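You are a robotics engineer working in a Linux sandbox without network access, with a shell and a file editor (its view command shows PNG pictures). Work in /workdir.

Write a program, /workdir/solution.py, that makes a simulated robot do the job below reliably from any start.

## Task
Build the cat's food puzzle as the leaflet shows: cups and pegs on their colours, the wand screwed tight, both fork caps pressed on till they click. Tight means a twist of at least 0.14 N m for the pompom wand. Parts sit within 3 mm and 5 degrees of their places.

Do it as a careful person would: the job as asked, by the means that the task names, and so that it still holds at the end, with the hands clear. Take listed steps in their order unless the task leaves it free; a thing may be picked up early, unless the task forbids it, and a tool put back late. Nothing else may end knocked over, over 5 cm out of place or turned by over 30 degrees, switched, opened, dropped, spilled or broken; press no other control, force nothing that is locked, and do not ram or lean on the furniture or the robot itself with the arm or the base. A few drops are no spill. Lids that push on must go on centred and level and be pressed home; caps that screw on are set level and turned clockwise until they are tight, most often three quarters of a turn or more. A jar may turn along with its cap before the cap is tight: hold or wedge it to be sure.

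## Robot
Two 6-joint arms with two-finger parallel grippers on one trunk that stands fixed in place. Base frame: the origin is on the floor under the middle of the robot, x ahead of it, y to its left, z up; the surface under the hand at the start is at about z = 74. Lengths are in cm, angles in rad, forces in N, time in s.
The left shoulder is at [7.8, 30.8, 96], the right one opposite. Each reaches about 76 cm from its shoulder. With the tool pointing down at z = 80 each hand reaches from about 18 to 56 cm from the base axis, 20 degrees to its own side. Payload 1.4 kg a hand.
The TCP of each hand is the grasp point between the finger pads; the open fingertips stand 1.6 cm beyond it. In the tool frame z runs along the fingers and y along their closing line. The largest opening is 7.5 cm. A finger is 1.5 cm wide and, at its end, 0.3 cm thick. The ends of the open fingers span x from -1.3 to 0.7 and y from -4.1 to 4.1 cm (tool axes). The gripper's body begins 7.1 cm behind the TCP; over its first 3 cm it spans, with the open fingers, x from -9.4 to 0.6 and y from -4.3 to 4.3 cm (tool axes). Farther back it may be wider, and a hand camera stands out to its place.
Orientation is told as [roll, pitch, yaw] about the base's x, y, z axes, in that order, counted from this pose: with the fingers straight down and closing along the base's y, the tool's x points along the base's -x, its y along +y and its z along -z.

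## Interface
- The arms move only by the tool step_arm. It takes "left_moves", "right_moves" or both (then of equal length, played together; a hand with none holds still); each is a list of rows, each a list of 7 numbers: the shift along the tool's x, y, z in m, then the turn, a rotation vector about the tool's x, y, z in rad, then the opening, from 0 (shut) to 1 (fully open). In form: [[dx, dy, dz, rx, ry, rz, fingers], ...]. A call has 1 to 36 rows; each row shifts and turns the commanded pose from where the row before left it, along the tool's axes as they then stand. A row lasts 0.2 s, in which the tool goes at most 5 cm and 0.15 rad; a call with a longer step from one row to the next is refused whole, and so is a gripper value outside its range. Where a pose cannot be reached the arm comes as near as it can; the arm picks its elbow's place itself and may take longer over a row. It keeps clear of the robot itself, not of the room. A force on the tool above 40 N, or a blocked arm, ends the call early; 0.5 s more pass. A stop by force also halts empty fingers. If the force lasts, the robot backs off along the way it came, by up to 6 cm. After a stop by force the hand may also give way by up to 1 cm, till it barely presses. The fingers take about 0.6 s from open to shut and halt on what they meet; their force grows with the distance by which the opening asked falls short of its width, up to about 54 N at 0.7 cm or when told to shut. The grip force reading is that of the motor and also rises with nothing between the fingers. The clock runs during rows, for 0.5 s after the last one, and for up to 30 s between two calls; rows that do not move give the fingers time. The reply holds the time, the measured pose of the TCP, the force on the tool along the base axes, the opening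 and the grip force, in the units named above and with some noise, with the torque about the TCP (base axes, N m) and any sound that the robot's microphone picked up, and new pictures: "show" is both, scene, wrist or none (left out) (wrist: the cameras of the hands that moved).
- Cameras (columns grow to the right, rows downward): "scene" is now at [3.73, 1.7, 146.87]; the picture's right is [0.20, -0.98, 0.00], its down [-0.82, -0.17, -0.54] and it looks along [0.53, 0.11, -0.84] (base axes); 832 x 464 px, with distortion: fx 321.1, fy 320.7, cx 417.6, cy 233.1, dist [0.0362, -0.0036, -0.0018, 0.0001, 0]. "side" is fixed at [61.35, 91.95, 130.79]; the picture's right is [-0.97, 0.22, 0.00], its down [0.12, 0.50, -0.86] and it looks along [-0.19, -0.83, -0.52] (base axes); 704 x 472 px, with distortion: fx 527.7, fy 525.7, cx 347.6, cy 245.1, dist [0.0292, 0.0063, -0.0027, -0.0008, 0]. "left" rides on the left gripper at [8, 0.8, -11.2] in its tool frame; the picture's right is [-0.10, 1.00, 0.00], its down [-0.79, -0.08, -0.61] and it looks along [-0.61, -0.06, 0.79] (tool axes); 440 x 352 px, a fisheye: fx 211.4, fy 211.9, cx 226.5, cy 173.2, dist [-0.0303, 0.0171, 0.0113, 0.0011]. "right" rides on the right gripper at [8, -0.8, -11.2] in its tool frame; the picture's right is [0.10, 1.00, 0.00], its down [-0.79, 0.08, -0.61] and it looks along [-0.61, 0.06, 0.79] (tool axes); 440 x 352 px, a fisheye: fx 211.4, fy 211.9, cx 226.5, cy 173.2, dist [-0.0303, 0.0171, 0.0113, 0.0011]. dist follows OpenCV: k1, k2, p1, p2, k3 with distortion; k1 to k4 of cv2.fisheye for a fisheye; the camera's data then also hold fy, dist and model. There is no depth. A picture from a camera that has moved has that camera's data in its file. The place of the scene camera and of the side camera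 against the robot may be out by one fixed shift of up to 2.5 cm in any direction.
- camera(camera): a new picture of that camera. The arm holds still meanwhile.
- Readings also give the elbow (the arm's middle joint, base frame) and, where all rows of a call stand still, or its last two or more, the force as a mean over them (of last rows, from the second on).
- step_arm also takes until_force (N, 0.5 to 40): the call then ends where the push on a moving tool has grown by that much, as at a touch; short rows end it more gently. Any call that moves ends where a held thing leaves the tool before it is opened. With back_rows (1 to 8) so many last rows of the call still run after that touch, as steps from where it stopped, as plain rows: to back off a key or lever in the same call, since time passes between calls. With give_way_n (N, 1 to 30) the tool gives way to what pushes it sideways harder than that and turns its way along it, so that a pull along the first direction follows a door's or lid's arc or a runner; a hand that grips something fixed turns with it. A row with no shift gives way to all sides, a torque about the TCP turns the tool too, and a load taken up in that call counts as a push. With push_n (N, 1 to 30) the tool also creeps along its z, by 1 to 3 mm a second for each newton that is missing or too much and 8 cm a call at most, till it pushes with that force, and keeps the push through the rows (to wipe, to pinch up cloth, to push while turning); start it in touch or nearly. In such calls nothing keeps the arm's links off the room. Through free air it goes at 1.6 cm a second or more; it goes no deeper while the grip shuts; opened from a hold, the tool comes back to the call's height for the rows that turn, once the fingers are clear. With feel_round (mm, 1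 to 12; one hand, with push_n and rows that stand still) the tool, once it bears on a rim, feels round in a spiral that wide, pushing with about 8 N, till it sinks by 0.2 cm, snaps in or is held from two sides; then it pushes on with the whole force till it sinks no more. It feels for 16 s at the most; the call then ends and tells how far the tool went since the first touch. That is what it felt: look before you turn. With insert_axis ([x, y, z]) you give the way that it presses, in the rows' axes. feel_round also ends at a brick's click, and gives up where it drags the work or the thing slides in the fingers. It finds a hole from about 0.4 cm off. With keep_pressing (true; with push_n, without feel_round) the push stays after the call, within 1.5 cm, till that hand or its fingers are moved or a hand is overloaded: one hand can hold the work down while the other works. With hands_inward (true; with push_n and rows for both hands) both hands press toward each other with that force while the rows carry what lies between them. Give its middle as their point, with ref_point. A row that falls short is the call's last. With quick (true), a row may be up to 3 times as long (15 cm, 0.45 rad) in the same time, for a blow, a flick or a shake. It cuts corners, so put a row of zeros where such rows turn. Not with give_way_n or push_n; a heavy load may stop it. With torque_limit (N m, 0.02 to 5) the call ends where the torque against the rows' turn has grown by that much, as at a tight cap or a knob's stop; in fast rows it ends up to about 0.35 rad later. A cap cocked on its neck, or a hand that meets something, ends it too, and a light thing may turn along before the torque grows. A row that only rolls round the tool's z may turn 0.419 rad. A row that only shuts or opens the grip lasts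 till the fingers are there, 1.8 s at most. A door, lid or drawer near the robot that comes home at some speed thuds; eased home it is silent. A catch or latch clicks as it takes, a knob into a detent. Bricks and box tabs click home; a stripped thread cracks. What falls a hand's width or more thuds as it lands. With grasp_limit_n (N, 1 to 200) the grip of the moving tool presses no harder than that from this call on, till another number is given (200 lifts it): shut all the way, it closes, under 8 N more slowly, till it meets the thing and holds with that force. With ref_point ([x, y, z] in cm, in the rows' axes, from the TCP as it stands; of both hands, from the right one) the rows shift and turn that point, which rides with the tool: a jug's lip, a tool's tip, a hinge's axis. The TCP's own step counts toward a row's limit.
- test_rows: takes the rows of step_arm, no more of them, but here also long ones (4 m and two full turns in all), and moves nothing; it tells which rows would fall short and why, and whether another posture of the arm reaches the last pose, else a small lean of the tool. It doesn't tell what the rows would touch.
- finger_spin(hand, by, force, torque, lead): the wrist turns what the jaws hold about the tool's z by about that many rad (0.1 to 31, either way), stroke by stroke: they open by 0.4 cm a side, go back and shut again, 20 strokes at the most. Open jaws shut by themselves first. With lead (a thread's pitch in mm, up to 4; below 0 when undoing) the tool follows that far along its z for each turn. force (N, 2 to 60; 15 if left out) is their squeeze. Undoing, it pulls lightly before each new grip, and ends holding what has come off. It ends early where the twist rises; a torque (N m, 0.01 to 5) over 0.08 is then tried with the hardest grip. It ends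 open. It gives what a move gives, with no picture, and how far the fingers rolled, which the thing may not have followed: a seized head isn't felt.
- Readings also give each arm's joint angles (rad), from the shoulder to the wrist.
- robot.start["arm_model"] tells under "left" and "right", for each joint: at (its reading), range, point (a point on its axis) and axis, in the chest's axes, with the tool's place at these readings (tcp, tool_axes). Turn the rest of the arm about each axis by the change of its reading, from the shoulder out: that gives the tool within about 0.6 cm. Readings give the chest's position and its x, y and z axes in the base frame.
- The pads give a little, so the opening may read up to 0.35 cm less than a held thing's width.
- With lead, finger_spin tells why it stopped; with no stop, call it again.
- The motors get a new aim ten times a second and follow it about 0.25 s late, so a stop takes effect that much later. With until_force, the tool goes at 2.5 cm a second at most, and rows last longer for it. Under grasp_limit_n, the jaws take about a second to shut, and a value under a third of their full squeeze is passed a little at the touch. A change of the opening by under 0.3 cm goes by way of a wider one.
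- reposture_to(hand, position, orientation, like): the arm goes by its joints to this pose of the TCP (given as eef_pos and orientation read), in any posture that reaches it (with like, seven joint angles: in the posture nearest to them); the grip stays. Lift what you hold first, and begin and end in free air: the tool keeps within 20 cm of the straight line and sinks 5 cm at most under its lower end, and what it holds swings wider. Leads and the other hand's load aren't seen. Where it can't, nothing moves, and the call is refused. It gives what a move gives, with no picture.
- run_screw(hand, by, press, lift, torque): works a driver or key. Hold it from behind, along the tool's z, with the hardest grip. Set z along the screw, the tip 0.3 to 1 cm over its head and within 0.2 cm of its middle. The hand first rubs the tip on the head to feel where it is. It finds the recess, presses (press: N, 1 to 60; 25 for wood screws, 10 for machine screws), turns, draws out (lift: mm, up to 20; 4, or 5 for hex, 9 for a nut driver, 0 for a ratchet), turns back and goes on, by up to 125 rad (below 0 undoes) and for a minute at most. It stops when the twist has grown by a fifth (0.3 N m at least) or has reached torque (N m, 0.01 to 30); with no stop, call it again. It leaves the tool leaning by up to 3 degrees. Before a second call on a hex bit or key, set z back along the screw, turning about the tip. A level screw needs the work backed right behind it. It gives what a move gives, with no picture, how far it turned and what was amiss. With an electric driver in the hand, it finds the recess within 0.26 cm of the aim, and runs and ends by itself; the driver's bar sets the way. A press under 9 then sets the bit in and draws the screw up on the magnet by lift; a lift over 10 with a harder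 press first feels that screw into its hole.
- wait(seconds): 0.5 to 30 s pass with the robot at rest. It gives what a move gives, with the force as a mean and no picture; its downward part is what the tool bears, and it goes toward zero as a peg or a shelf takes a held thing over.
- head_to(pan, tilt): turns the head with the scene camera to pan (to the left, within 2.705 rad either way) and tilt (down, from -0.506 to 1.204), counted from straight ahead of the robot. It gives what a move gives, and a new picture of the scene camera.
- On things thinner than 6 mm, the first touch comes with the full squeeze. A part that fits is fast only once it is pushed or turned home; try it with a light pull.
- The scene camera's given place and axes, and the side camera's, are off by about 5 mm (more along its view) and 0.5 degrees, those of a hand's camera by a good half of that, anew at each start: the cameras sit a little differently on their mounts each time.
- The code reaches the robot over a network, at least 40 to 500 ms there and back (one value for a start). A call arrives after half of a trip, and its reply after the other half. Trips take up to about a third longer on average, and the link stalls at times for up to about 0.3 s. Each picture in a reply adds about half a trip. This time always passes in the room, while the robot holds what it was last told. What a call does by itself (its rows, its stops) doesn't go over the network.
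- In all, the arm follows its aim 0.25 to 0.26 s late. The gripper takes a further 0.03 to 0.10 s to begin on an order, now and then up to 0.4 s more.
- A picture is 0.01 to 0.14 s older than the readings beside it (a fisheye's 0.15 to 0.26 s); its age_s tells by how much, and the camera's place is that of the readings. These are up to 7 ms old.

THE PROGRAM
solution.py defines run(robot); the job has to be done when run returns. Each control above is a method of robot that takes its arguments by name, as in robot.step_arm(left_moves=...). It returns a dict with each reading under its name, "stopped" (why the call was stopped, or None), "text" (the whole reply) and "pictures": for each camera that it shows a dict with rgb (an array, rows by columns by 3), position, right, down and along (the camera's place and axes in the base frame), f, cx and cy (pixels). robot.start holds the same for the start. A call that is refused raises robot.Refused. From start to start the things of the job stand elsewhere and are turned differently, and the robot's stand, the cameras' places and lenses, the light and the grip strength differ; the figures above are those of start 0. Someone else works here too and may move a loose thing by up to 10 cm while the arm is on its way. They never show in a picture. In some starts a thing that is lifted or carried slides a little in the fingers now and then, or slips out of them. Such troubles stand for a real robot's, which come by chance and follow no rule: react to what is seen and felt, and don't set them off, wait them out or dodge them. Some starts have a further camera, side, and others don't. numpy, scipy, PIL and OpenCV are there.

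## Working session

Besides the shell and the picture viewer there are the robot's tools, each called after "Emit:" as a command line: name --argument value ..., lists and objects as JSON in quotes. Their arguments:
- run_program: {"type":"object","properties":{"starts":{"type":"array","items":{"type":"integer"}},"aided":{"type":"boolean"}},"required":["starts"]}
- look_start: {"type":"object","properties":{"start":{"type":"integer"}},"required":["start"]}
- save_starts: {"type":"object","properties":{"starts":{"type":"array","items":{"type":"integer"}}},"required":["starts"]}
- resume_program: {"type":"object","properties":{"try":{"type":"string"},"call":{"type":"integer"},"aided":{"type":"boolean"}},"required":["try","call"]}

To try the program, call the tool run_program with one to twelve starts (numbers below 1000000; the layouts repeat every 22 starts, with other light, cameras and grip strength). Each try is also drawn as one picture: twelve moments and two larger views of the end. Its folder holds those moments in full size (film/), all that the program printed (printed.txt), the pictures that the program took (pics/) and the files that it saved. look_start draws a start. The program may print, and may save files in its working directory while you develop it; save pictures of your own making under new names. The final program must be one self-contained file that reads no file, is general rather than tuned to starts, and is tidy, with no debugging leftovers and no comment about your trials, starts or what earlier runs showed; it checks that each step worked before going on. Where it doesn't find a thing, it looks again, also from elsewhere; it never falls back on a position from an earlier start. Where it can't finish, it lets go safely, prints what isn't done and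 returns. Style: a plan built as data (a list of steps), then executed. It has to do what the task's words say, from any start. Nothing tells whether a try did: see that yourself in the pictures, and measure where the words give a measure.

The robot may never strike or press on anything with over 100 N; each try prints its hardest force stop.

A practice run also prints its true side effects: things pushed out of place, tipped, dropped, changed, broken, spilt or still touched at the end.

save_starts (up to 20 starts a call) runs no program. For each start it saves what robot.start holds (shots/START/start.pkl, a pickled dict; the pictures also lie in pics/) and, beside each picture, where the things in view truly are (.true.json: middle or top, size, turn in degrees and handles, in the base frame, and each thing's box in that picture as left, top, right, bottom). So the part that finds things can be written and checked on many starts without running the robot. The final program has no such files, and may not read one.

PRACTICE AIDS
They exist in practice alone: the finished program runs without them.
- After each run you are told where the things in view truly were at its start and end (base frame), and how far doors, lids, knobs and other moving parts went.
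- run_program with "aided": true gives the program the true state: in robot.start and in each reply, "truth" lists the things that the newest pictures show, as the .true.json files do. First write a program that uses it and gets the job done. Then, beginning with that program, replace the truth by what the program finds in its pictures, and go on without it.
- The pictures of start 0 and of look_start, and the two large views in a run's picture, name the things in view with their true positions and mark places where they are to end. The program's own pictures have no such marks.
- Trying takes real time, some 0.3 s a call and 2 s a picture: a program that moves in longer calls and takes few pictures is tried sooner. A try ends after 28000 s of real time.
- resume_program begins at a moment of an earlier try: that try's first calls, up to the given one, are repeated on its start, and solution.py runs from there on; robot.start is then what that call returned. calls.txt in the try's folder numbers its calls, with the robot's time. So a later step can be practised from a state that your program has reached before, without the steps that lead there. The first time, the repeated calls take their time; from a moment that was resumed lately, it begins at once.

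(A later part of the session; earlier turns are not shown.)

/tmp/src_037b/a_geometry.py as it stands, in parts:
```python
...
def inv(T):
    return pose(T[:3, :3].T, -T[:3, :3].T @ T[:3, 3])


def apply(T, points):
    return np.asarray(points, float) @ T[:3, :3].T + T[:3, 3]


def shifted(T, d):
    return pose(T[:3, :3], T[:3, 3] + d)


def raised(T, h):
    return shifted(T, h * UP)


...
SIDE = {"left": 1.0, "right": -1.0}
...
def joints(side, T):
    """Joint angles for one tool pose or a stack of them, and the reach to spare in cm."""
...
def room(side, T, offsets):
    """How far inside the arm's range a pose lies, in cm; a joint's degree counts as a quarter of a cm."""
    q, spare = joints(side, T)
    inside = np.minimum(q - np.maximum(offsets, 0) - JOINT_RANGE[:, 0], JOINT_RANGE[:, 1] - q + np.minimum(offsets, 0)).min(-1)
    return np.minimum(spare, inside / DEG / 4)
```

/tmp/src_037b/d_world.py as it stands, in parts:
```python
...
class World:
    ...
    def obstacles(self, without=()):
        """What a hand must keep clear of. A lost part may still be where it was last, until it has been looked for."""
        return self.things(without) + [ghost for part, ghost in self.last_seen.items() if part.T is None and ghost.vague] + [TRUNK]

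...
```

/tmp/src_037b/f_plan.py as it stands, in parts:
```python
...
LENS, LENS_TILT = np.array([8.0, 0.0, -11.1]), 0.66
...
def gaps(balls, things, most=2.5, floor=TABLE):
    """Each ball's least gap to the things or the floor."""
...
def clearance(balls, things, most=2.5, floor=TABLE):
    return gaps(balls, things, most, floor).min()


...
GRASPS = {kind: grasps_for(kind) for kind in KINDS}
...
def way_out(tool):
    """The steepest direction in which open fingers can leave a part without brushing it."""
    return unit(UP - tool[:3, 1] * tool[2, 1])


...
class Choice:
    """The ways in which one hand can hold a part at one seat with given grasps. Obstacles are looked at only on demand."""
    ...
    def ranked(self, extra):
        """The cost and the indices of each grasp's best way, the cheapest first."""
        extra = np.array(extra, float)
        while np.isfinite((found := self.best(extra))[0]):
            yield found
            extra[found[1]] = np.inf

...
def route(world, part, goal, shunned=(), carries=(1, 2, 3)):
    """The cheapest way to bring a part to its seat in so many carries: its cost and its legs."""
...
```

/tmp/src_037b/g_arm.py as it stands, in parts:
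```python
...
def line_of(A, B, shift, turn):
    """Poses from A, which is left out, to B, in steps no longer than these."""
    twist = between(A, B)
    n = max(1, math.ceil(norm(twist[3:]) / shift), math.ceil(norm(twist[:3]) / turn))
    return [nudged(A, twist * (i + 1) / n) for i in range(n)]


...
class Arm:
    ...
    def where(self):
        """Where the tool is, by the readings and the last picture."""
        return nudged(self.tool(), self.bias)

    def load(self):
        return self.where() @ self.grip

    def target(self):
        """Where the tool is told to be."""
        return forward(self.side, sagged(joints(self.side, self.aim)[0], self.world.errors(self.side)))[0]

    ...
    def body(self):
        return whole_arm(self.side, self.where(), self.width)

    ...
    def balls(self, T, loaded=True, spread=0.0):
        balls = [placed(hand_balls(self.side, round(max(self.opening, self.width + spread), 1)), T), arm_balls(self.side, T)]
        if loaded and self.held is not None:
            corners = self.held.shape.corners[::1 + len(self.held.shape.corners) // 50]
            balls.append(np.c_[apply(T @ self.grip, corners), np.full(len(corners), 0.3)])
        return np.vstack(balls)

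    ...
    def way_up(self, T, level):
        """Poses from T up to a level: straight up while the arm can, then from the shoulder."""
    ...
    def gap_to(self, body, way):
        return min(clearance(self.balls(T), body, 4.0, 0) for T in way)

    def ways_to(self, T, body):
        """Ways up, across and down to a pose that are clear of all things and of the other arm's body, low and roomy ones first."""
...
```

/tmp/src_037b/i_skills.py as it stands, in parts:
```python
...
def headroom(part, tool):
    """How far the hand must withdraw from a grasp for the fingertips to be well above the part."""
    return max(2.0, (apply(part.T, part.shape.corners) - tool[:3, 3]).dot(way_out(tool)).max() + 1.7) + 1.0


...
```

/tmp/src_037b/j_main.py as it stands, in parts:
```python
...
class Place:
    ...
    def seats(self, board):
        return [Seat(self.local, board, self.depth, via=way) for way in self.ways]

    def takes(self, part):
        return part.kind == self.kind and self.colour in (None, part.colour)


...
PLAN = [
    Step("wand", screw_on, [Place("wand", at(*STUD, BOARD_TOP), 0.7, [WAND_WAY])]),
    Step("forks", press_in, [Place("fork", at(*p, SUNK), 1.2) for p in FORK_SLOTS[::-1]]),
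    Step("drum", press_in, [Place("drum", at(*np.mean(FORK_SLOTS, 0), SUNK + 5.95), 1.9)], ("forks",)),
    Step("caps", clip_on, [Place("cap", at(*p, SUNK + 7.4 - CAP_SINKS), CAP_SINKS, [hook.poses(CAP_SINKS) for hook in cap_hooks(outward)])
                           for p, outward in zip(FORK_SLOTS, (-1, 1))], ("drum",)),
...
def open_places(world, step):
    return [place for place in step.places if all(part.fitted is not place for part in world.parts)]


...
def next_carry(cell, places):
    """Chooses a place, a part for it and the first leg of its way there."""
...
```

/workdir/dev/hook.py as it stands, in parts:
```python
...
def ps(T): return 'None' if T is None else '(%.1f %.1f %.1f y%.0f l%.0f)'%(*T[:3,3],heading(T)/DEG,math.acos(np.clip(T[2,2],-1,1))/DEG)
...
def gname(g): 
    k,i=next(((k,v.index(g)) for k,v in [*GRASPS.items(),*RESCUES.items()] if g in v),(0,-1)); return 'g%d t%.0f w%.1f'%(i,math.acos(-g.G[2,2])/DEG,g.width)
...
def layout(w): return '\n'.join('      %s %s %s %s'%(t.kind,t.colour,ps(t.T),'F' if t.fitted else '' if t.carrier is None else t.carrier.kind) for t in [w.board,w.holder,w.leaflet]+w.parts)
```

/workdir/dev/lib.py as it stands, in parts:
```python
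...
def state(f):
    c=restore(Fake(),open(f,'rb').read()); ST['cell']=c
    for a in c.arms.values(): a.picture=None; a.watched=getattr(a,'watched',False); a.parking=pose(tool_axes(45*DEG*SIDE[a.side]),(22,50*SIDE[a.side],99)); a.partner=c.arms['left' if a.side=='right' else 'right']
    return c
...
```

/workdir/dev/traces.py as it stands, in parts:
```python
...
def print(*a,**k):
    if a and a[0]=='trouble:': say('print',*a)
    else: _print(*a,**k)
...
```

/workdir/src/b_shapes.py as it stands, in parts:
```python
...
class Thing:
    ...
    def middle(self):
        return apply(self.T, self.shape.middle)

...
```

View /workdir/v/a.png

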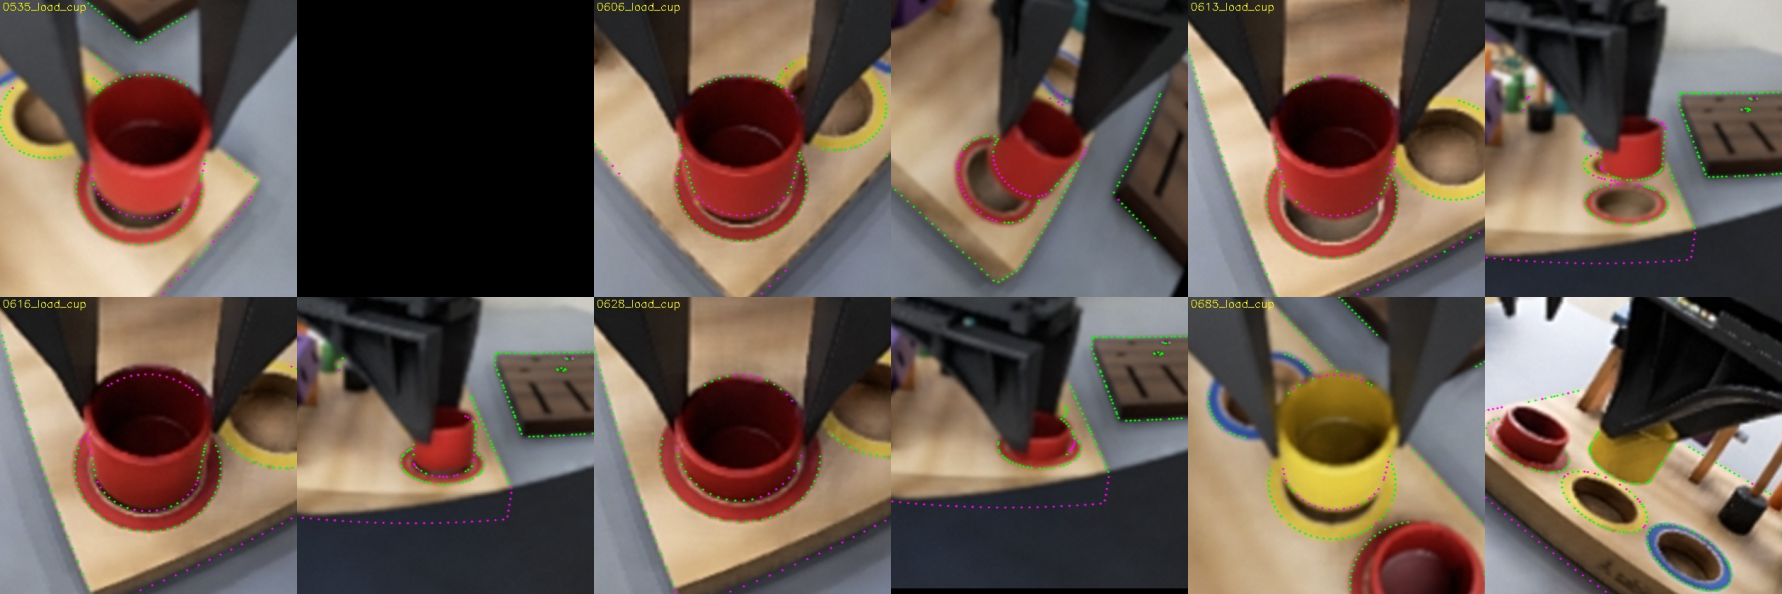

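```bash
cd /workdir && sed -n 695,704p runs/037_start82/calls.txt; cat > /tmp/a.py <<'E'
exec(open('/workdir/dev/lib.py').read())
c=state('runs/037_start82/st/0698.pkl'); w=c.world; a=c.arms['left']
print(layout(w))
part=[p for p in w.parts if p.kind=='cup' and p.colour=='blue'][0]
step=PLAN[6]; place,part,leg=next_carry(c,open_places(w,step))
G = leg.turn @ leg.grasp.G
back = headroom(part, part.T @ G) * way_out(part.T @ G)
above = shifted(part.T @ G, back)
above = a.way_up(above, above[2, 3] + part.middle[2] + 8 - apply(above, LENS)[2])[-1]
print(ps(a.target()),ps(above),ps(a.partner.where()))
way=next(a.ways_to(above,[]))
start=a.target(); n=0
for T in way:
    n+=len(line_of(start,T,3.5,3.5/30)); start=T
    B=a.balls(T); g=[(clearance(B,[t],9),t.kind) for t in a.obstacles()]
    print(n,ps(T),'%.1f %s'%min(g),'%.1f'%a.gap_to(a.partner.body(),[T]),joints('left',T)[0].round(2))
E
python3 /tmp/a.py; cat src/c_vision.py | sed -n 60,254p
```

```text
695 1938.2 s step_arm
696 1939.4 s step_arm
697 1941.2 s step_arm
698 1942.5 s step_arm
699 1954.2 s step_arm
700 1961.5 s step_arm
701 1962.5 s reposture_to
702 1967.0 s step_arm
703 1968.2 s head_to
704 1975.3 s step_arm
      board wood (44.6 5.6 74.0 y-15 l0) 
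      holder dark (42.9 -22.9 74.0 y-109 l0) 
      leaflet paper (70.7 4.4 74.0 y-1 l0) 
      wand fork (46.2 5.4 76.4 y-75 l0) F
      fork fork (43.4 11.1 75.2 y165 l0) F
      fork fork (32.8 14.0 75.2 y-15 l0) F
      fence teal (56.7 -2.6 75.2 y-15 l0) F
      fence teal (53.2 -1.7 75.2 y-15 l0) F
      fence teal (49.7 -0.7 75.2 y-15 l0) F
      tall peg orange (51.3 12.1 75.2 y-85 l0) F
      tall peg orange (59.8 9.8 75.2 y-65 l0) F
      tall peg orange (55.6 10.9 75.2 y-75 l0) F
      drum purple (38.1 12.6 81.2 y165 l0) F
      cup red (31.1 2.5 75.2 y-85 l0) F
      cup yellow (36.9 0.9 75.2 y-45 l0) F
      cup blue (46.8 63.7 74.0 y0 l0) 
      lid white (43.6 39.9 74.0 y-8 l0) 
      lid white (45.8 55.9 74.0 y-8 l0) 
      lid white (35.0 42.7 74.0 y-3 l0) 
      cap black (71.9 56.8 74.0 y165 l0) 
      cap black (32.8 14.0 81.8 y165 l0) F
      short peg green (52.3 7.3 75.2 y55 l0) F
      short peg green (56.5 6.1 75.2 y45 l0) F
(36.9 0.9 81.4 y135 l180) (46.7 63.6 80.2 y-140 l160) (30.4 -9.1 87.4 y-52 l129)
1 (36.9 0.9 83.4 y135 l180) 3.0 wand 2.4 [ 0.76  0.87  1.16  1.11  1.57 -0.03]
2 (36.9 0.9 85.4 y135 l180) 3.8 wand 2.5 [ 0.76  0.85  1.11  1.17  1.57 -0.03]
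3 (36.9 0.9 87.4 y135 l180) 4.8 wand 2.3 [ 0.76  0.84  1.05  1.24  1.57 -0.03]
4 (36.9 0.9 89.4 y135 l180) 5.4 wand 2.0 [ 0.76  0.84  0.98  1.32  1.57 -0.03]
5 (36.9 0.9 91.4 y135 l180) 6.0 wand 2.2 [ 0.76  0.84  0.9   1.4   1.57 -0.03]
6 (36.9 0.9 93.4 y135 l180) 6.6 wand 2.4 [ 0.76  0.86  0.79  1.49  1.57 -0.03]
7 (37.0 0.8 94.8 y135 l178) 7.0 wand 2.8 [ 0.76  0.82  0.79  1.49  1.57 -0.03]
8 (37.0 0.8 95.2 y135 l178) 7.0 wand 2.9 [ 0.76  0.83  0.76  1.51  1.57 -0.03]
9 (39.3 2.7 95.1 y139 l177) 5.9 wand 4.0 [ 0.69  0.84  0.75  1.5   1.57 -0.03]
10 (41.6 4.8 95.1 y143 l176) 4.9 wand 4.0 [ 0.62  0.85  0.73  1.49  1.57 -0.02]
11 (43.7 7.1 95.0 y147 l175) 5.0 wand 4.0 [ 0.55  0.85  0.71  1.48  1.57 -0.02]
12 (45.7 9.6 95.0 y152 l174) 4.5 wand 4.0 [ 0.48  0.86  0.7   1.48  1.57 -0.02]
13 (47.5 12.3 95.0 y156 l173) 5.5 wand 4.0 [ 0.4   0.87  0.68  1.47  1.57 -0.02]
14 (49.2 15.1 94.9 y160 l172) 6.8 wand 4.0 [ 0.33  0.88  0.66  1.46  1.57 -0.02]
15 (50.6 18.0 94.9 y164 l171) 9.0 board 4.0 [ 0.26  0.89  0.65  1.45  1.57 -0.01]
16 (51.9 21.1 94.9 y168 l170) 9.0 board 4.0 [ 0.19  0.9   0.63  1.44  1.57 -0.01]
17 (52.9 24.3 94.9 y172 l169) 9.0 board 4.0 [ 0.12  0.91  0.61  1.43  1.57 -0.01]
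18 (53.7 27.6 94.9 y176 l168) 9.0 board 4.0 [ 0.05  0.92  0.6   1.42  1.57 -0.01]
19 (54.2 30.9 94.9 y-179 l167) 9.0 board 4.0 [-0.02  0.93  0.58  1.41  1.57 -0.01]
20 (54.6 34.4 94.9 y-175 l166) 9.0 board 4.0 [-0.09  0.94  0.56  1.4   1.57 -0.01]
21 (54.6 37.9 94.9 y-171 l165) 9.0 board 4.0 [-0.16  0.95  0.55  1.39  1.57 -0.  ]
23 (54.4 41.4 94.9 y-167 l164) 9.0 board 4.0 [-0.23  0.96  0.53  1.38  1.57 -0.  ]
25 (54.0 44.9 95.0 y-163 l163) 9.0 board 4.0 [-0.3   0.97  0.51  1.37  1.57  0.  ]
27 (53.3 48.4 95.0 y-159 l162) 9.0 board 4.0 [-0.37  0.97  0.5   1.36  1.57  0.  ]
29 (52.3 51.9 95.0 y-154 l161) 9.0 board 4.0 [-0.44  0.98  0.48  1.35  1.57  0.  ]
31 (51.0 55.4 95.1 y-150 l160) 9.0 board 4.0 [-0.51  0.99  0.46  1.34  1.57  0.01]
33 (49.5 58.7 95.1 y-146 l159) 9.0 board 4.0 [-0.58  1.    0.45  1.33  1.57  0.01]
35 (46.8 63.6 95.2 y-140 l158) 9.0 board 4.0 [-0.69  1.02  0.42  1.32  1.57  0.01]
36 (46.8 63.6 93.9 y-140 l158) 9.0 board 4.0 [-0.69  0.96  0.58  1.22  1.57  0.01]
37 (46.7 63.6 92.2 y-140 l160) 9.0 board 4.0 [-0.69  0.99  0.58  1.22  1.57  0.01]
38 (46.7 63.6 90.2 y-140 l160) 9.0 board 4.0 [-0.69  0.96  0.73  1.11  1.57  0.01]
39 (46.7 63.6 88.2 y-140 l160) 9.0 board 4.0 [-0.69  0.95  0.83  1.02  1.57  0.01]
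40 (46.7 63.6 86.2 y-140 l160) 7.5 cup 4.0 [-0.69  0.95  0.91  0.94  1.57  0.01]
41 (46.7 63.6 84.2 y-140 l160) 5.5 cup 4.0 [-0.69  0.96  0.97  0.87  1.57  0.01]
42 (46.7 63.6 82.2 y-140 l160) 3.5 cup 4.0 [-0.69  0.98  1.02  0.8   1.57  0.01]
43 (46.7 63.6 80.2 y-140 l160) 1.5 cup 4.0 [-0.69  1.    1.06  0.74  1.57  0.01]
        d = self.rays(pixels)
        return self.eye + d * ((z - self.eye[2]) / np.minimum(d[..., 2], -1e-3))[..., None]

    def shows(self, pixels, border=4):
        inside = ((pixels > border) & (pixels < self.size - 1 - border)).all(-1)
        return inside & (np.linalg.norm(pixels - self.centre, axis=-1) < 226 - border) if self.fisheye else inside

    def sample(self, pixels, image=None, how=cv2.INTER_CUBIC):
        image = self.image if image is None else image
        grid = pixels.reshape(-1, pixels.shape[-2], 2).astype(np.float32)
        values = cv2.remap(image, grid, None, how, borderMode=cv2.BORDER_REPLICATE)
        return values.reshape(pixels.shape[:-1] + image.shape[2:])


def tone(rgb):
    """Log colour as two hue axes and a brightness axis. Differences of tones don't depend on the light's colour."""
    return np.log(np.clip(rgb, 0, 255) + 10.0) @ TONE_AXES


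def cast(eye, rays, things, swell=0.0):
    """For each ray: how far off it meets the first thing, that thing's index (-1: none) and its colour."""
    far = np.where(rays[:, 2] < -1e-3, (TABLE - eye[2]) / np.minimum(rays[:, 2], -1e-3), 1e4)
    hit = np.full(len(rays), -1)
    colour = np.tile(np.array(COLOURS["table"], float), (len(rays), 1))
    for i, thing in enumerate(things):
        pad = swell if thing.vague else 0.0
        start, d = apply(inv(thing.T), eye), rays @ thing.T[:3, :3]
        for solid in thing.shape.solids:
            to = solid.middle - start
            near = np.flatnonzero(d @ to > math.sqrt(max(to @ to - (solid.radius + pad) ** 2, 0)) - 1e-6 - (norm(to) < solid.radius + pad) * 1e3)
            if not len(near):
                continue
            slope = d[near] @ solid.planes[:, :3].T
            t = -(solid.planes[:, :3] @ start + solid.planes[:, 3] - pad) / np.where(abs(slope) < 1e-9, 1e-9, slope)
            face = np.arange(len(near)), np.where(slope < 0, t, -1e9).argmax(1)
            enter, leave = t[face], np.where(slope >= 0, t, 1e9).min(1)
            first = (enter < leave) & (enter > 0) & (enter < far[near]) & ((slope[face] < -GRAZING) | thing.vague)
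            near = near[first]
            far[near], hit[near], colour[near] = enter[first], i, COLOURS[solid.colour or thing.colour]
            if thing.kind == "fork":
                colour[near[solid.planes[face[1][first], :3] @ thing.T[2, :3] > 0.7]] = COLOURS["fork top"]
        if thing.shape.patches:
            on = hit == i
            colour[on] = thing.shape.painted(start + d[on] * far[on, None], colour[on])
    return far, hit, colour


@dataclass
class Outline:
    """Points on a thing's visible edges (in its own frame), the edges' normals in a picture and the tone step across them."""
    view: View
    thing: Thing
    points: np.ndarray
    normals: np.ndarray
    steps: np.ndarray
    pixels: np.ndarray = None
    found: np.ndarray = None
    like: np.ndarray = None

    def misses(self):
        return np.sum((self.view.project(apply(self.thing.T, self.points)) - self.pixels) * self.normals, 1)

    def agreeing(self, within=0.9):
        return self.found & (abs(self.misses()) < within) if len(self.points) else np.zeros(0, bool)


def outline(view, thing, things):
    """What should show of a thing's silhouette and markings among all the things.

    A small thing shades what is right behind it; where its hue stands out, the hue alone tells its edge there."""
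    local, tangent, outward, marked = thing.shape.edges(apply(inv(thing.T), view.eye), thing.kind == "fork")
    R = thing.T[:3, :3]
    points = apply(thing.T, local)
    pixels = view.project(points)
    along = view.project(points + 0.02 * tangent @ R.T) - pixels
    normals = unit(along[:, ::-1] * [1, -1])
    normals *= np.sign(np.sum(normals * (view.project(points + 0.02 * outward @ R.T) - pixels), 1))[:, None]
    keep = view.shows(pixels) & ((points - view.eye) @ view.T[:3, 2] > 1)
    cell = np.c_[np.floor(pixels / 2.5), np.round(np.arctan2(normals[:, 1], normals[:, 0]) / 1.6)]
    keep = np.flatnonzero(keep)[np.unique(cell[keep], axis=0, return_index=True)[1]]
    local, points, pixels, normals, marked = local[keep], points[keep], pixels[keep], normals[keep], marked[keep]
    if not len(local):
        return Outline(view, thing, local, normals, marked, pixels, np.zeros(0, bool))
    things = [thing] + [t for t in (*things, *view.hands) if t is not thing]
    rays = view.rays(pixels + np.array([0, -1.2, 2.0])[:, None, None] * normals)
    far, hit, colour = (a.reshape((3, -1) + a.shape[1:]) for a in cast(view.eye, rays.reshape(-1, 3), things, 0.25))
    vague = np.array([t.vague for t in things] + [False])[hit]
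    depth = np.linalg.norm(points - view.eye, axis=1)
    plain = ~marked.any(1)
    steps = np.where(plain[:, None], tone(colour[1]) - tone(colour[2]), marked)
    if thing.shape.radius < 8:
        shaded = plain & (hit[2] != 0) & (far[2] < depth + SHADOW)
        steps[shaded, 2] = np.where(np.linalg.norm(steps[shaded, :2], axis=1) > 0.33, 0.0, steps[shaded, 2] + 0.2)
    keep = (far[0] > depth - 0.25) & (hit[1] == 0) & ~vague[2] & (np.linalg.norm(steps, axis=1) > 0.09)
    keep &= np.where(plain, (hit[2] <= 0) | (far[2] > depth - 0.8), hit[2] == 0)
    return Outline(view, thing, local[keep], normals[keep], steps[keep], pixels[keep], np.zeros(keep.sum(), bool))


def likeness(seen, wanted):
    """How well tone steps in the picture match the wanted ones, from 0 to about 1. A wanted step of 0 may be any."""
    seen, size = seen * (wanted != 0), np.linalg.norm(wanted, axis=-1)
    along = np.sum(seen * wanted, -1) / size
    return np.clip(along / np.minimum(0.7 * size, 0.35), 0, 1.3) * np.clip(along / (np.linalg.norm(seen, axis=-1) + 0.02), 0, 1) ** 2


def match(line, reach):
    """Moves each of an outline's pixels across its edge, by up to reach, to where the picture shows that edge."""
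    if not len(line.points):
        return line
    s = np.arange(-reach - 2.5, reach + 2.51, 0.5)
    across = line.pixels[:, None] + s[:, None] * line.normals[:, None]
    side = (line.normals[:, ::-1] * [1, -1])[:, None]
    profile = np.clip(sum(line.view.sample(across + k * side) for k in (-0.8, 0, 0.8)) / 3, 0, 255)
    tones = tone(profile)
    step = tones[:, :-6] - tones[:, 6:]
    like = likeness(step, line.steps[:, None])
    strength = np.linalg.norm(step, axis=-1)
    score = like * (0.7 + 0.3 * strength / (strength.max(1, keepdims=True) + 1e-6)) * np.exp(-0.5 * (s[3:-3] / (0.9 * reach)) ** 2)
    rows, j = np.arange(len(score)), score.argmax(1)
    slope = -gaussian_filter1d(np.einsum("nsc,nc->ns", profile, profile[rows, j] - profile[rows, j + 6]), 1.3, axis=1, order=1)
    near = np.clip(j[:, None] + 3 + np.arange(-3, 4), 1, len(s) - 2)
    k = near[rows, slope[rows[:, None], near].argmax(1)]
    a, b, c = slope[rows, k - 1], slope[rows, k], slope[rows, k + 1]
    offset = s[k] + 0.5 * np.clip(0.5 * (a - c) / (a - 2 * b + c - 1e-12), -1, 1)
    line.pixels = line.pixels + offset[:, None] * line.normals
    line.like = np.minimum(like[rows, j], 1)
    line.found = (line.like > 0.28) & (b >= a) & (b >= c)
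    return line


def seek(lines, about, spread, tries=1500, rounds=4):
    """Searches for the twist of a thing about a point that lays its outlines best on their pictures.

    The columns of spread are the twists it may take, each as long as is likely. Returns their weights and the score."""
    best, score, dice = np.zeros(spread.shape[1]), 0.0, np.random.default_rng(0)
    samples = [(line, dice.permutation(len(line.points))[:150 // len(lines)]) for line in lines if len(line.points) >= 6]
    for k in range(rounds if samples else 0):
        weights = np.vstack([best, best + dice.normal(size=(tries, len(best))) * 1.2 * 0.4**k])
        twists, gap, likes = weights @ spread.T, max(1.3, 2.6 - 0.5 * k), []
        turns = Rotation.from_rotvec(twists[:, :3]).as_matrix().transpose(0, 2, 1)
        for line, some in samples:
            view = line.view
            pixels = view.project(about + (apply(line.thing.T, line.points[some]) - about) @ turns + twists[:, None, 3:])
            inside, outside = (view.sample(pixels + s * gap * line.normals[some], view.tones, cv2.INTER_LINEAR) for s in (-1, 1))
            likes.append(likeness(inside - outside, line.steps[some]) * view.shows(pixels))
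        scores = np.hstack(likes).mean(1) - 0.003 * np.sum(weights**2, 1)
        best, score = weights[scores.argmax()], scores.max()
    return best, score


def levers(line, about):
    """How each miss of an outline grows with a twist of its thing about a point."""
    points = apply(line.thing.T, line.points)
    here = line.view.project(points)
    pull = np.stack([np.sum((line.view.project(points + 0.01 * e) - here) * line.normals, 1) for e in np.eye(3)], 1) / 0.01
    return np.c_[np.cross(points - about, pull), pull]


def trust(line, reach):
    """Weights of an outline's points in a fit: those far off count little, and many count as fewer."""
    scale = max(0.45, reach / 5)
    return line.found / (1 + (line.misses() / scale) ** 2) ** 1.5 / (scale**2 * max(1.5, math.sqrt(line.found.sum()) / 5))


def fit(views, thing, things, freedom, reaches=(6, 4, 2.5, 2)):
    """Fits a thing's pose to pictures. The columns of freedom are the twists it may take, each as long as is likely.

    Blur makes a thing look a little stouter or slimmer than it is, so that is fitted along."""
    start, x = thing.T, np.zeros(freedom.shape[1] + 1)
    for reach in reaches:
        lines = [match(outline(view, thing, things), reach) for view in views]
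        for _ in range(4):
            H, g = np.eye(len(x)), x.copy()
            for line in lines:
                if len(line.points):
                    J, w = np.c_[levers(line, thing.T[:3, 3]) @ freedom, np.full(len(line.points), BLUR)], trust(line, reach)
                    H += J.T @ (J * w[:, None])
                    g += J.T @ (w * (line.misses() + BLUR * x[-1]))
            x = x - np.linalg.solve(H, g)
            thing.T = nudged(start, freedom @ x[:-1])


def support(views, thing, things):
    """How many points of a thing's outline the pictures bear out, and how many should show."""
    lines = [match(outline(view, thing, things), 2) for view in views]
    good = sum(np.sum(line.found * np.sqrt(line.like) * np.exp(-0.5 * line.misses() ** 2)) for line in lines if len(line.points))
    return good, sum(len(line.points) for line in lines)


def shown_well(views, thing, things, doubt=3):
    """How well the pictures bear out a thing at its pose, from 0 to about 1. With more doubt, a few points count for less."""
    good, shown = support(views, thing, things)
    return good / (shown + doubt) if shown >= 8 else 0.0
```

```bash
cd /workdir && W=230 ./lf 037_start84 668 740 'look [lr]|find_stand|^ +[a-z]' | head -48; W=230 ./lf 037_start84 484 497 'find_stand|^ +[a-z]' | head -20;  W=230 ./lf 037_start86 328 341 'find_stand|^ +[a-z]' | head -14
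```

```text
 668 bear [0.3 0.2 -0.3]d [0.1 0.8 -2.7]mm lag [-10.57 1.66 -12.39] F [3.8 -1.2 1.4] Tq [0.0 -0.12 0.04] w 0.51 53.1 
 669 bear [-0.2 0.1 -0.1]d [0.2 0.1 -4.3]mm lag [-12.08 0.83 -16.96] F [-6.1 1.6 14.7] Tq [0.07 0.51 0.05] w 0.51 52.9 
 669 = sits_home True [-0.2 0.1 -0.1]d [0.2 0.1 -4.3]mm
 669 let_go 
 673 = still_there True 0.67 off [0.5 -0.3 -0.3]d [0.0 -0.2 0.1]mm
 673 carry_out ======== cups
 673 = next_carry blue cup at (30.4 25.7 74.0 y5 l0) right g9 t55 w4.1 -> board(-0.2 -6.6 1.2 y0 l0) 
 673 pick cup
 675 = spot 0.85 moved [0.0 0.0 0.0]d [-4.9 2.8 0.9]mm
 677 = reach_in miss [-0.2 -0.1 0.4]d [-0.2 -0.8 -0.6]mm
 679 mv lag [0.83 0.48 -1.93] F [-0.2 -0.4 0.4] Tq [-0.02 -0.03 0.03] w 4.13 25.7 
 680 picked lag [0.86 0.47 0.16] F [-0.2 -1.6 0.1] Tq [0.06 -0.01 0.03] w 4.13 25.5 
 680 press_in tilt 55 view 0.96 -0.29 room 1.0 gap 0.1
 683 = ask_to_watch far 21 along 0.63 cpu 0.8
 684 = look_at_load 23/36 30/32 moved [0.3 0.3 0.2]d [0.7 2.4 3.0]mm
 687 = look_at_load 33/44 29/32 moved [1.3 -0.6 -0.3]d [0.1 0.6 0.3]mm
 692 recover !!!! Trouble: the cup can't be brought over its place
 692 print trouble: the cup can't be brought over its place
 693 set_down tilt 54 view 0.45 0.89 room 6.1 gap 1.3
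 697 = look_at_load 29/45 moved [2.7 -1.9 -0.1]d [1.3 2.4 0.6]mm
 698 = hover [0.0 0.2 0.1]d [-0.9 0.1 3.2]mm
 699 bear [-0.2 0.1 -0.1]d [-0.8 -1.3 -0.9]mm lag [-1.07 -0.82 -3.93] F [-1.3 -1.0 1.4] Tq [0.07 -0.04 -0.03] w 4.07 26.0 
 700 bear [0.5 -0.5 -0.3]d [1.5 0.5 -1.6]mm lag [-2.93 -3.66 -7.21] F [-0.8 0.4 4.5] Tq [0.05 -0.02 -0.02] w 4.07 25.8 
 700 let_go 
 703 = still_there True 0.61 off [-0.6 -0.0 -2.9]d [-0.4 -0.4 -4.2]mm
 705 = find_missing 
 705 = next_carry blue cup at (30.0 -0.1 74.0 y0 l0) right g9 t55 w4.1 -> board(-0.2 -6.6 1.2 y0 l0) 
 705 pick cup
 706 = spot 0.88 moved [0.0 0.0 0.0]d [2.9 -2.5 2.0]mm
 708 = reach_in miss [-0.1 -0.0 -0.2]d [-0.3 -0.9 -0.6]mm
 711 mv lag [0.43 0.77 -1.28] F [-0.9 -0.4 1.3] Tq [0.01 0.01 0.01] w 4.04 25.4 
 712 picked lag [0.92 1.73 -0.58] F [0.4 0.3 -1.2] Tq [0.0 -0.02 -0.01] w 4.04 25.1 
 712 press_in tilt 55 view 0.96 -0.29 room 0.8 gap 0.1
 716 = ask_to_watch far 21 along 0.63 cpu 0.7
 717 = look_at_load 37/52 36/38 moved [-1.2 0.6 -0.6]d [-1.9 -4.7 -5.1]mm
 717 press_in tilt 56 view 0.96 -0.28 room 0.6 gap 0.2
 721 = ask_to_watch far 25 along 0.62 cpu 0.5
 722 = look_at_load 35/55 32/34 moved [0.0 -0.0 0.4]d [-0.0 0.1 0.0]mm
 724 recover !!!! Trouble: the cup can't be brought over its place
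 724 print trouble: the cup can't be brought over its place
 725 set_down tilt 56 view 0.59 0.80 room 5.9 gap 1.4
 730 = look_at_load 28/48 moved [15.1 -12.8 0.4]d [11.5 13.3 8.3]mm
 730 recover !!!! Changed: the cup slid in the fingers
 730 print trouble: the cup slid in the fingers
 730 set_down tilt 37 view 0.58 0.77 room 9.6 gap 1.4
 733 = look_at_load 28/48 moved [1.9 -1.7 -0.2]d [1.3 1.2 -1.0]mm
 735 recover !!!! Trouble: the cup can't be brought over its place
 735 print trouble: the cup can't be brought over its place
 484 mv lag [-0.52 0.81 -0.26] F [0.0 0.3 1.4] Tq [0.02 0.03 0.02] w 1.44 53.1 
 485 picked lag [-0.23 0.94 1.72] F [-0.7 -0.1 -0.8] Tq [-0.02 -0.01 0.0] w 1.44 53.6 
 485 press_in tilt 50 view 0.55 -0.83 room 3.1 gap 0.9
 488 = ask_to_watch far 26 along 0.83 cpu 0.9
 488 = look l good 199 bias [-0.1 -0.1 -0.0]d [0.1 -0.7 0.4]mm
 489 = look r good 193 bias [-0.1 0.0 0.1]d [-0.1 -0.2 -1.0]mm
 489 = look_at_load 44/51 24/28 moved [3.1 -6.2 -0.0]d [2.7 1.0 2.5]mm
 489 press_in tilt 43 view 0.88 -0.44 room 1.1 gap 0.7
 492 = ask_to_watch far 26 along 0.83 cpu 1.0
 492 = look l good 186 bias [-0.0 0.1 0.0]d [-0.3 0.3 -0.2]mm
 493 = look r good 222 bias [-0.3 0.2 -0.1]d [-0.5 -1.8 -2.1]mm
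 493 = look_at_load 45/50 25/31 moved [1.8 -0.9 -0.1]d [-0.3 -0.5 0.4]mm
 496 recover !!!! Trouble: the tall peg can't be brought over its place
 496 print trouble: the tall peg can't be brought over its place
 497 press_in tilt 41 view -0.23 0.95 room 12.9 gap 1.7
 328 = look l good 425 bias [0.0 -0.0 0.0]d [0.1 0.2 0.3]mm
 328 = look_at_load 35/46 10/10 moved [-0.1 -0.3 0.1]d [-1.3 6.1 3.0]mm
 334 = look r good 251 bias [0.0 0.0 -0.0]d [0.0 -0.2 -0.0]mm
 335 = look l good 362 bias [0.1 -0.2 0.3]d [1.7 2.3 1.1]mm
 335 = look_at_load 44/46 13/14 moved [-1.4 0.1 -0.5]d [-0.0 0.1 0.2]mm
 335 set_down tilt 36 view -0.96 0.06 room 5.9 gap 0.2
 339 = look r good 243 bias [0.0 0.0 -0.0]d [0.1 -0.3 -0.1]mm
 340 = look l good 207 bias [0.0 0.1 0.2]d [0.2 0.7 -0.7]mm
 340 = look_at_load 41/46 0/0 moved [-0.2 -0.5 0.3]d [-0.0 0.1 0.0]mm
 340 recover !!!! Trouble: the cap can't be brought over its place
 340 print trouble: the cap can't be brought over its place
 341 set_down tilt 35 view -0.95 0.06 room 6.1 gap 0.2
```

```bash
cd /workdir && sed -n 95,173p src/a_geometry.py; cat > /tmp/a.py <<'E'
exec(open('/workdir/dev/lib.py').read())
c=state('runs/037_start84/st/0673.pkl'); w=c.world
print(ps(w.board.T),ps(w.holder.T))
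step=PLAN[6]
for place in open_places(w,step):
    part=[p for p in w.parts if place.takes(p)][0]; seat=place.seats(w.board)[0]
    print(part.colour,ps(part.T),ps(seat.T))
    for side in SIDE:
        ch=Choice(w,side,'cup',seat,GRASPS['cup'],w.obstacles(without=[part]))
        print('  ',side,[('%.1f'%cost,gname(GRASPS['cup'][g]),'%.1f'%ch.hindrance[g,s]) for cost,g,s in itertools.islice(ch.ranked([0]*len(GRASPS['cup'])),4)])
    for n in (1,2,3):
        cost,legs=route(w,part,seat,(),(n,)); print('  ',n,'%.1f'%cost,[(l.side,gname(l.grasp)) for l in legs])
c=state('runs/037_start84/lk/0687.pkl'); a=c.arms['right']; w=c.world
T=raised(a.where(),76.75-a.load()[2,3]); B=a.balls(T,False); print(a.q,joints('right',T),a.room(T))
for t in a.obstacles()+a.partner.body():
    g=gaps(B,[t],3,0)
    if g.min()<1.5: print('  ',t.kind,t.colour,'%.2f'%g.min(),apply(inv(T),B[g.argmin(),:3]).round(1), ps(t.T))
E
python3 /tmp/a.py
```

```text
def wrap(a):
    return (a + math.pi) % (2 * math.pi) - math.pi


def heading(T):
    return math.atan2(T[1, 0], T[0, 0])


def angle(u, v):
    return math.acos(np.clip(unit(u) @ unit(v), -1, 1))


def aligning(u, v):
    """The rotation vector that takes direction u to v."""
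    return unit(np.cross(u, v)) * angle(u, v)


def tool_axes(yaw, tilt=0.0):
    """Fingers closing level, pointing down and leaning by tilt toward the heading yaw."""
    return rz(yaw) @ ry(-tilt) @ DOWN


# ----------------------------------------------------------------------------- kinematics

SIDE = {"left": 1.0, "right": -1.0}
OTHER = {"left": "right", "right": "left"}
JOINT_RANGE = np.array([[-2.58, 3.01], [-1.53, 2.05], [0.035, 3.05], [-1.535, 1.535], [0.035, 3.1], [-2.059, 2.059]])
UPPER_ARM, FOREARM, FOREARM_BEND = 26.4, math.hypot(24.5, 6.0), math.atan2(6.0, 24.5)
FLANGE = np.array([[0, 0, 1], [0, 1, 0], [-1, 0, 0.0]])


def arm_base(side):
    return np.array([6.0, 30.0 * SIDE[side], 96.0])


def forward(side, q):
    """The tool's pose at these joint angles, and the places of the elbow and the wrist."""
    s = SIDE[side]
    R = rz(-s * q[0])
    elbow = arm_base(side) + R @ [2, 0, 0] + R @ ry(q[1]) @ [0, 0, UPPER_ARM]
    R = R @ ry(q[1] + q[2] - math.pi / 2)
    wrist = elbow + R @ [24.5, 0, 6.0]
    R = R @ ry(q[3])
    hand = wrist + R @ [7.4, 0, 0]
    R = R @ rz(s * (q[4] - math.pi / 2)) @ rx(-s * q[5])
    return pose(R @ FLANGE, hand + R @ [16.63, 0, -4.4]), elbow, wrist


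def joints(side, T):
    """Joint angles for one tool pose or a stack of them, and the reach to spare in cm."""
    s = SIDE[side]
    y, z = T[..., :3, 1], T[..., :3, 2]
    w = T[..., :3, 3] - 4.4 * T[..., :3, 0] - 16.63 * z - arm_base(side)
    swing = np.arctan2(w[..., 1], w[..., 0])
    c, n = np.cos(swing), np.sin(swing)
    aside = np.arcsin(np.clip(c * z[..., 1] - n * z[..., 0], -1, 1))
    pitch = np.arctan2(-z[..., 2], c * z[..., 0] + n * z[..., 1])
    out = np.hypot(w[..., 0], w[..., 1]) - 2 - 7.4 * np.cos(pitch)
    high = w[..., 2] + 7.4 * np.sin(pitch)
    span = np.hypot(out, high)
    bend = np.arccos(np.clip((span**2 - UPPER_ARM**2 - FOREARM**2) / (2 * UPPER_ARM * FOREARM), -1, 1))
    shoulder = np.arctan2(out, high) - np.arctan2(FOREARM * np.sin(bend), UPPER_ARM + FOREARM * np.cos(bend))
    elbow = bend + FOREARM_BEND
    y_out, y_side = c * y[..., 0] + n * y[..., 1], c * y[..., 1] - n * y[..., 0]
    y_along = np.cos(pitch) * y_out - np.sin(pitch) * y[..., 2]
    roll = np.arctan2(np.sin(pitch) * y_out + np.cos(pitch) * y[..., 2], np.cos(aside) * y_side - np.sin(aside) * y_along)
    q = np.stack([-s * swing, shoulder, elbow, pitch - shoulder - elbow + math.pi / 2, math.pi / 2 + s * aside, -s * roll], -1)
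    return q, UPPER_ARM + FOREARM - span


def room(side, T, offsets):
    """How far inside the arm's range a pose lies, in cm; a joint's degree counts as a quarter of a cm."""
    q, spare = joints(side, T)
    inside = np.minimum(q - np.maximum(offsets, 0) - JOINT_RANGE[:, 0], JOINT_RANGE[:, 1] - q + np.minimum(offsets, 0)).min(-1)
    return np.minimum(spare, inside / DEG / 4)


(54.6 7.6 74.0 y91 l0) (53.8 -23.1 74.0 y-88 l0)
red (44.0 34.9 74.0 y-2 l0) (61.4 -4.5 75.2 y91 l0)
   left []
   right [('1.6', 'g7 t44 w4.1', '1.1'), ('1.7', 'g6 t37 w4.1', '1.2'), ('2.1', 'g8 t50 w4.1', '1.0'), ('2.6', 'g9 t55 w4.1', '0.8')]
   1 inf []
   2 3.4 [('left', 'g2 t0 w4.1'), ('right', 'g7 t44 w4.1')]
   3 4.8 [('left', 'g3 t10 w4.1'), ('right', 'g2 t0 w4.1'), ('right', 'g7 t44 w4.1')]
yellow (36.9 62.0 74.0 y-6 l0) (61.3 1.5 75.2 y91 l0)
   left [('1.6', 'g7 t44 w4.1', '1.1'), ('2.2', 'g6 t37 w4.1', '1.2')]
   right [('2.1', 'g7 t44 w4.1', '1.1'), ('2.2', 'g8 t50 w4.1', '1.0'), ('2.6', 'g9 t55 w4.1', '0.8')]
   1 2.0 [('left', 'g7 t44 w4.1')]
   2 3.4 [('left', 'g3 t10 w4.1'), ('left', 'g7 t44 w4.1')]
   3 4.7 [('left', 'g3 t10 w4.1'), ('right', 'g2 t0 w4.1'), ('left', 'g7 t44 w4.1')]
blue (30.4 25.7 74.0 y5 l0) (61.2 7.5 75.2 y91 l0)
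   left []
   right [('6.1', 'g9 t55 w4.1', '2.2')]
   1 6.7 [('right', 'g9 t55 w4.1')]
   2 8.1 [('left', 'g2 t0 w4.1'), ('right', 'g9 t55 w4.1')]
   3 9.5 [('left', 'g3 t10 w4.1'), ('right', 'g2 t0 w4.1'), ('right', 'g9 t55 w4.1')]
[ 0.44  1.36  0.59  0.45  0.95 -0.59] (array([ 0.48,  1.35,  0.62,  0.37,  0.97, -0.5 ]), np.float64(0.9226484589336579)) 0.9226484589336579
   board wood 1.38 [  9.8  -1.5 -12.3] (54.8 7.8 74.0 y91 l0)
   wand fork 0.62 [-7.1  4.5 -5.8] (54.5 9.4 76.4 y-49 l0)
```

```bash
cd /workdir && sed -n 1,94p src/b_shapes.py; sed -n 1,22p src/c_vision.py; cat dev/feas.py dev/ed.py
```

```text
# ----------------------------------------------------------------------------- shapes

TABLE = 74.0
GRAZING = 0.09  # a face seen more flatly than this mirrors what lies behind it
COLOURS = {
    "table": (150, 151, 156), "wood": (225, 197, 148), "edge": (150, 115, 70), "hole": (75, 48, 22), "dark": (88, 62, 48),
    "pit": (22, 14, 10), "fork": (195, 148, 88), "fork top": (228, 195, 135), "black": (36, 36, 40), "white": (232, 232, 232), "steel": (175, 185, 200),
    "pink": (190, 112, 145), "purple": (100, 60, 132), "teal": (35, 105, 105), "orange": (215, 115, 35),
    "green": (68, 124, 70), "red": (175, 35, 28), "yellow": (190, 150, 35), "blue": (28, 70, 140),
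    "red ring": (215, 75, 60), "yellow ring": (230, 208, 80), "blue ring": (68, 115, 175),
    "orange ring": (230, 152, 75), "green ring": (88, 148, 80), "robot": (52, 52, 54), "paper": (232, 228, 218),
}


class Solid:
    """A convex piece: the planes of its faces, and points along its edges with the two faces that meet there."""

    def __init__(self, corners, colour=None, ball=False, spacing=0.2):
        self.corners, self.colour, self.ball = np.asarray(corners, float), colour, ball
        hull = ConvexHull(self.corners)
        self.planes, face = np.unique(np.round(hull.equations, 5) + 0.0, axis=0, return_inverse=True)
        face = face.ravel()
        self.middle = (self.corners.min(0) + self.corners.max(0)) / 2
        self.radius = np.linalg.norm(self.corners - self.middle, axis=1).max()
        points, tangents, faces = [], [], []
        for i, (simplex, neighbours) in enumerate(zip(hull.simplices, hull.neighbors)):
            for k, j in enumerate(neighbours):
                if j > i and self.planes[face[i], :3] @ self.planes[face[j], :3] < 0.9999:
                    a, b = self.corners[np.delete(simplex, k)]
                    n = max(1, round(norm(b - a) / spacing))
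                    points.append(a + (b - a) * (np.arange(n)[:, None] + 0.5) / n)
                    tangents += [unit(b - a)] * n
                    faces += [(face[i], face[j])] * n
        self.points, self.tangents, self.faces = np.concatenate(points), np.array(tangents), np.array(faces)

    def silhouette(self, eye, creases):
        if self.ball:
            d = eye - self.middle
            u = unit(np.cross(d, [0.3, 0.5, 0.8]))
            ring = circle(1, 48) @ [u, np.cross(unit(d), u)]
            lean = min(self.radius / norm(d), 0.9)
            return self.middle + self.radius * (ring * math.sqrt(1 - lean**2) + unit(d) * lean), np.cross(unit(d), ring), ring
        front = (self.planes[:, :3] @ eye + self.planes[:, 3])[self.faces] > GRAZING * np.linalg.norm(self.points - eye, axis=1)[:, None]
        rim = front.any(1) if creases else front[:, 0] != front[:, 1]
        return self.points[rim], self.tangents[rim], self.planes[self.faces[rim], :3].sum(1)

    def distance(self, points):
        return (points @ self.planes[:, :3].T + self.planes[:, 3]).max(-1)


def circle(r, n=32):
    a = np.arange(n) * 2 * math.pi / n
    return r * np.c_[np.cos(a), np.sin(a)]


def box(x, y, z, colour=None, spacing=0.2):
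    """A box; each side is given by its two ends or by half its length."""
    return Solid(list(itertools.product(*[s if np.ndim(s) else (-s, s) for s in (x, y, z)])), colour, spacing=spacing)


def lathe(profile, colour=None, n=32, T=np.eye(4)):
    return Solid(apply(T, [(*p, z) for r, z in profile for p in circle(r, n)]), colour)


def slab(profile, half, colour=None):
    return Solid([(x, y, z) for y, z in profile for x in (-half, half)], colour)


def ball(r, z, colour):
    corners = [(*p, z + r * math.sin(a)) for a in np.linspace(-1.4, 1.4, 9) for p in circle(r * math.cos(a), 12)]
    return Solid(corners, colour, ball=True)


def border(corners, z, inside, outside):
    """Points along a level, anticlockwise outline, each with its tangent, its normal and the colour on either side."""
    rows = []
    for a, b in zip(corners, np.roll(corners, -1, 0)):
        n, t = max(1, round(norm(b - a) / 0.3)), unit(b - a)
        rows += [(*(a + (b - a) * (i + 0.5) / n), z, *t, 0, t[1], -t[0], 0, *COLOURS[inside], *COLOURS[outside]) for i in range(n)]
    return rows


def disc(x, y, r):
    n = max(12, round(r * 24))
    return circle(r / math.cos(math.pi / n), n) + (x, y)


def oblong(x, y, dx, dy):
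    return np.array([(x - dx, y - dy), (x + dx, y - dy), (x + dx, y + dy), (x - dx, y + dy)])


class Shape:
    """Convex solids that make up a thing, and patches on top of the first: each an outline, its colour and the one round it, if it is sharp."""

# ----------------------------------------------------------------------------- pictures

TONE_AXES = np.array([[0.707, 0.408, 0.26], [-0.707, 0.408, 0.26], [0.0, -0.816, 0.26]])
BLUR = 0.3
SHADOW = 2.0


class View:
    """One picture with its lens, the camera's pose as told (given) and as it is believed to be (T), and the robot's parts that may show."""

    def __init__(self, picture):
        self.hands = []
        self.rgb = np.asarray(picture["rgb"])
        self.image = self.rgb.astype(np.float32)
        U, _, V = np.linalg.svd(np.array([picture["right"], picture["down"], picture["along"]], float).T)
        self.given = pose(U @ V, picture["position"])
        self.T = self.given.copy()
        self.f = np.array([picture["f"], picture.get("fy", picture["f"])], float)
        self.centre = np.array([picture["cx"], picture["cy"]], float)
        self.k = np.r_[np.asarray(picture.get("dist", ()), float), np.zeros(5)][:5]
        self.fisheye = picture.get("model") == "fisheye"
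        self.size = np.array(self.rgb.shape[1::-1])
exec(open('/workdir/dev/lib.py').read())
import sys
def sim(c,steps=None):
    w=c.world; out=[]
    for step in PLAN:
        if steps and step.name not in steps: continue
        for _ in range(12):
            places=open_places(w,step)
            if not places: break
            t0=time.process_time(); place,part,leg=next_carry(c,places); dt=time.process_time()-t0
            if leg is None:
                place=places[0]; part=next(p for p in w.parts if place.takes(p) and not p.fitted)
                out.append('NONE(%s %s)'%(part.kind,ps(part.T))); part.put(w.board.T@place.local,w.board); part.fitted=place; continue
            part.put(leg.seat.T,leg.seat.carrier)
            done=leg.seat.local is place.local
            if done: part.fitted=place
            out.append(part.kind[0]+part.kind[-1]+leg.side[0].upper()+('' if done else '>')+('H' if leg.handed else '')+('(%.0f)'%dt if dt>4 else ''))
    return out
if __name__=='__main__':
  for L in eval(sys.argv[1]):
    f='/workdir/dev/L/%04d.pkl'%L
    if not os.path.exists(f): continue
    c=state(f); w=c.world; t0=time.process_time(); dr=[]
    jobs=[(place.kind,place.seats(w.board)) for step in PLAN for place in step.places if place.kind in ("wand","fork","drum","cap","fence")]
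    for _ in range(3):
        drag=best_drag(w,jobs)
        if drag is None: break
        dr.append(tw(between(drag[2][0],drag[2][-1]))); w.loosen(w.board,0,0,drag[2][-1])
    t1=time.process_time(); out=sim(c)
    print(L,'drag %.0fs'%(t1-t0),dr,'cpu %.0f'%(time.process_time()-t1),' '.join(out),flush=True)
def sub(p,a,b,n=1):
    p=next(__import__('glob').iglob('/workdir/src/%s_*.py'%p)) if len(p)==1 else p
    s=open(p).read(); assert s.count(a)>=1,(p,a); assert n==0 or s.count(a)==n,(p,a,s.count(a)); open(p,'w').write(s.replace(a,b))
def span(p,a,b,new):
    p=next(__import__('glob').iglob('/workdir/src/%s_*.py'%p)) if len(p)==1 else p
    s=open(p).read(); i=s.index(a); j=len(s) if b is None else s.index(b,i+1); open(p,'w').write(s[:i]+new+s[j:])
```

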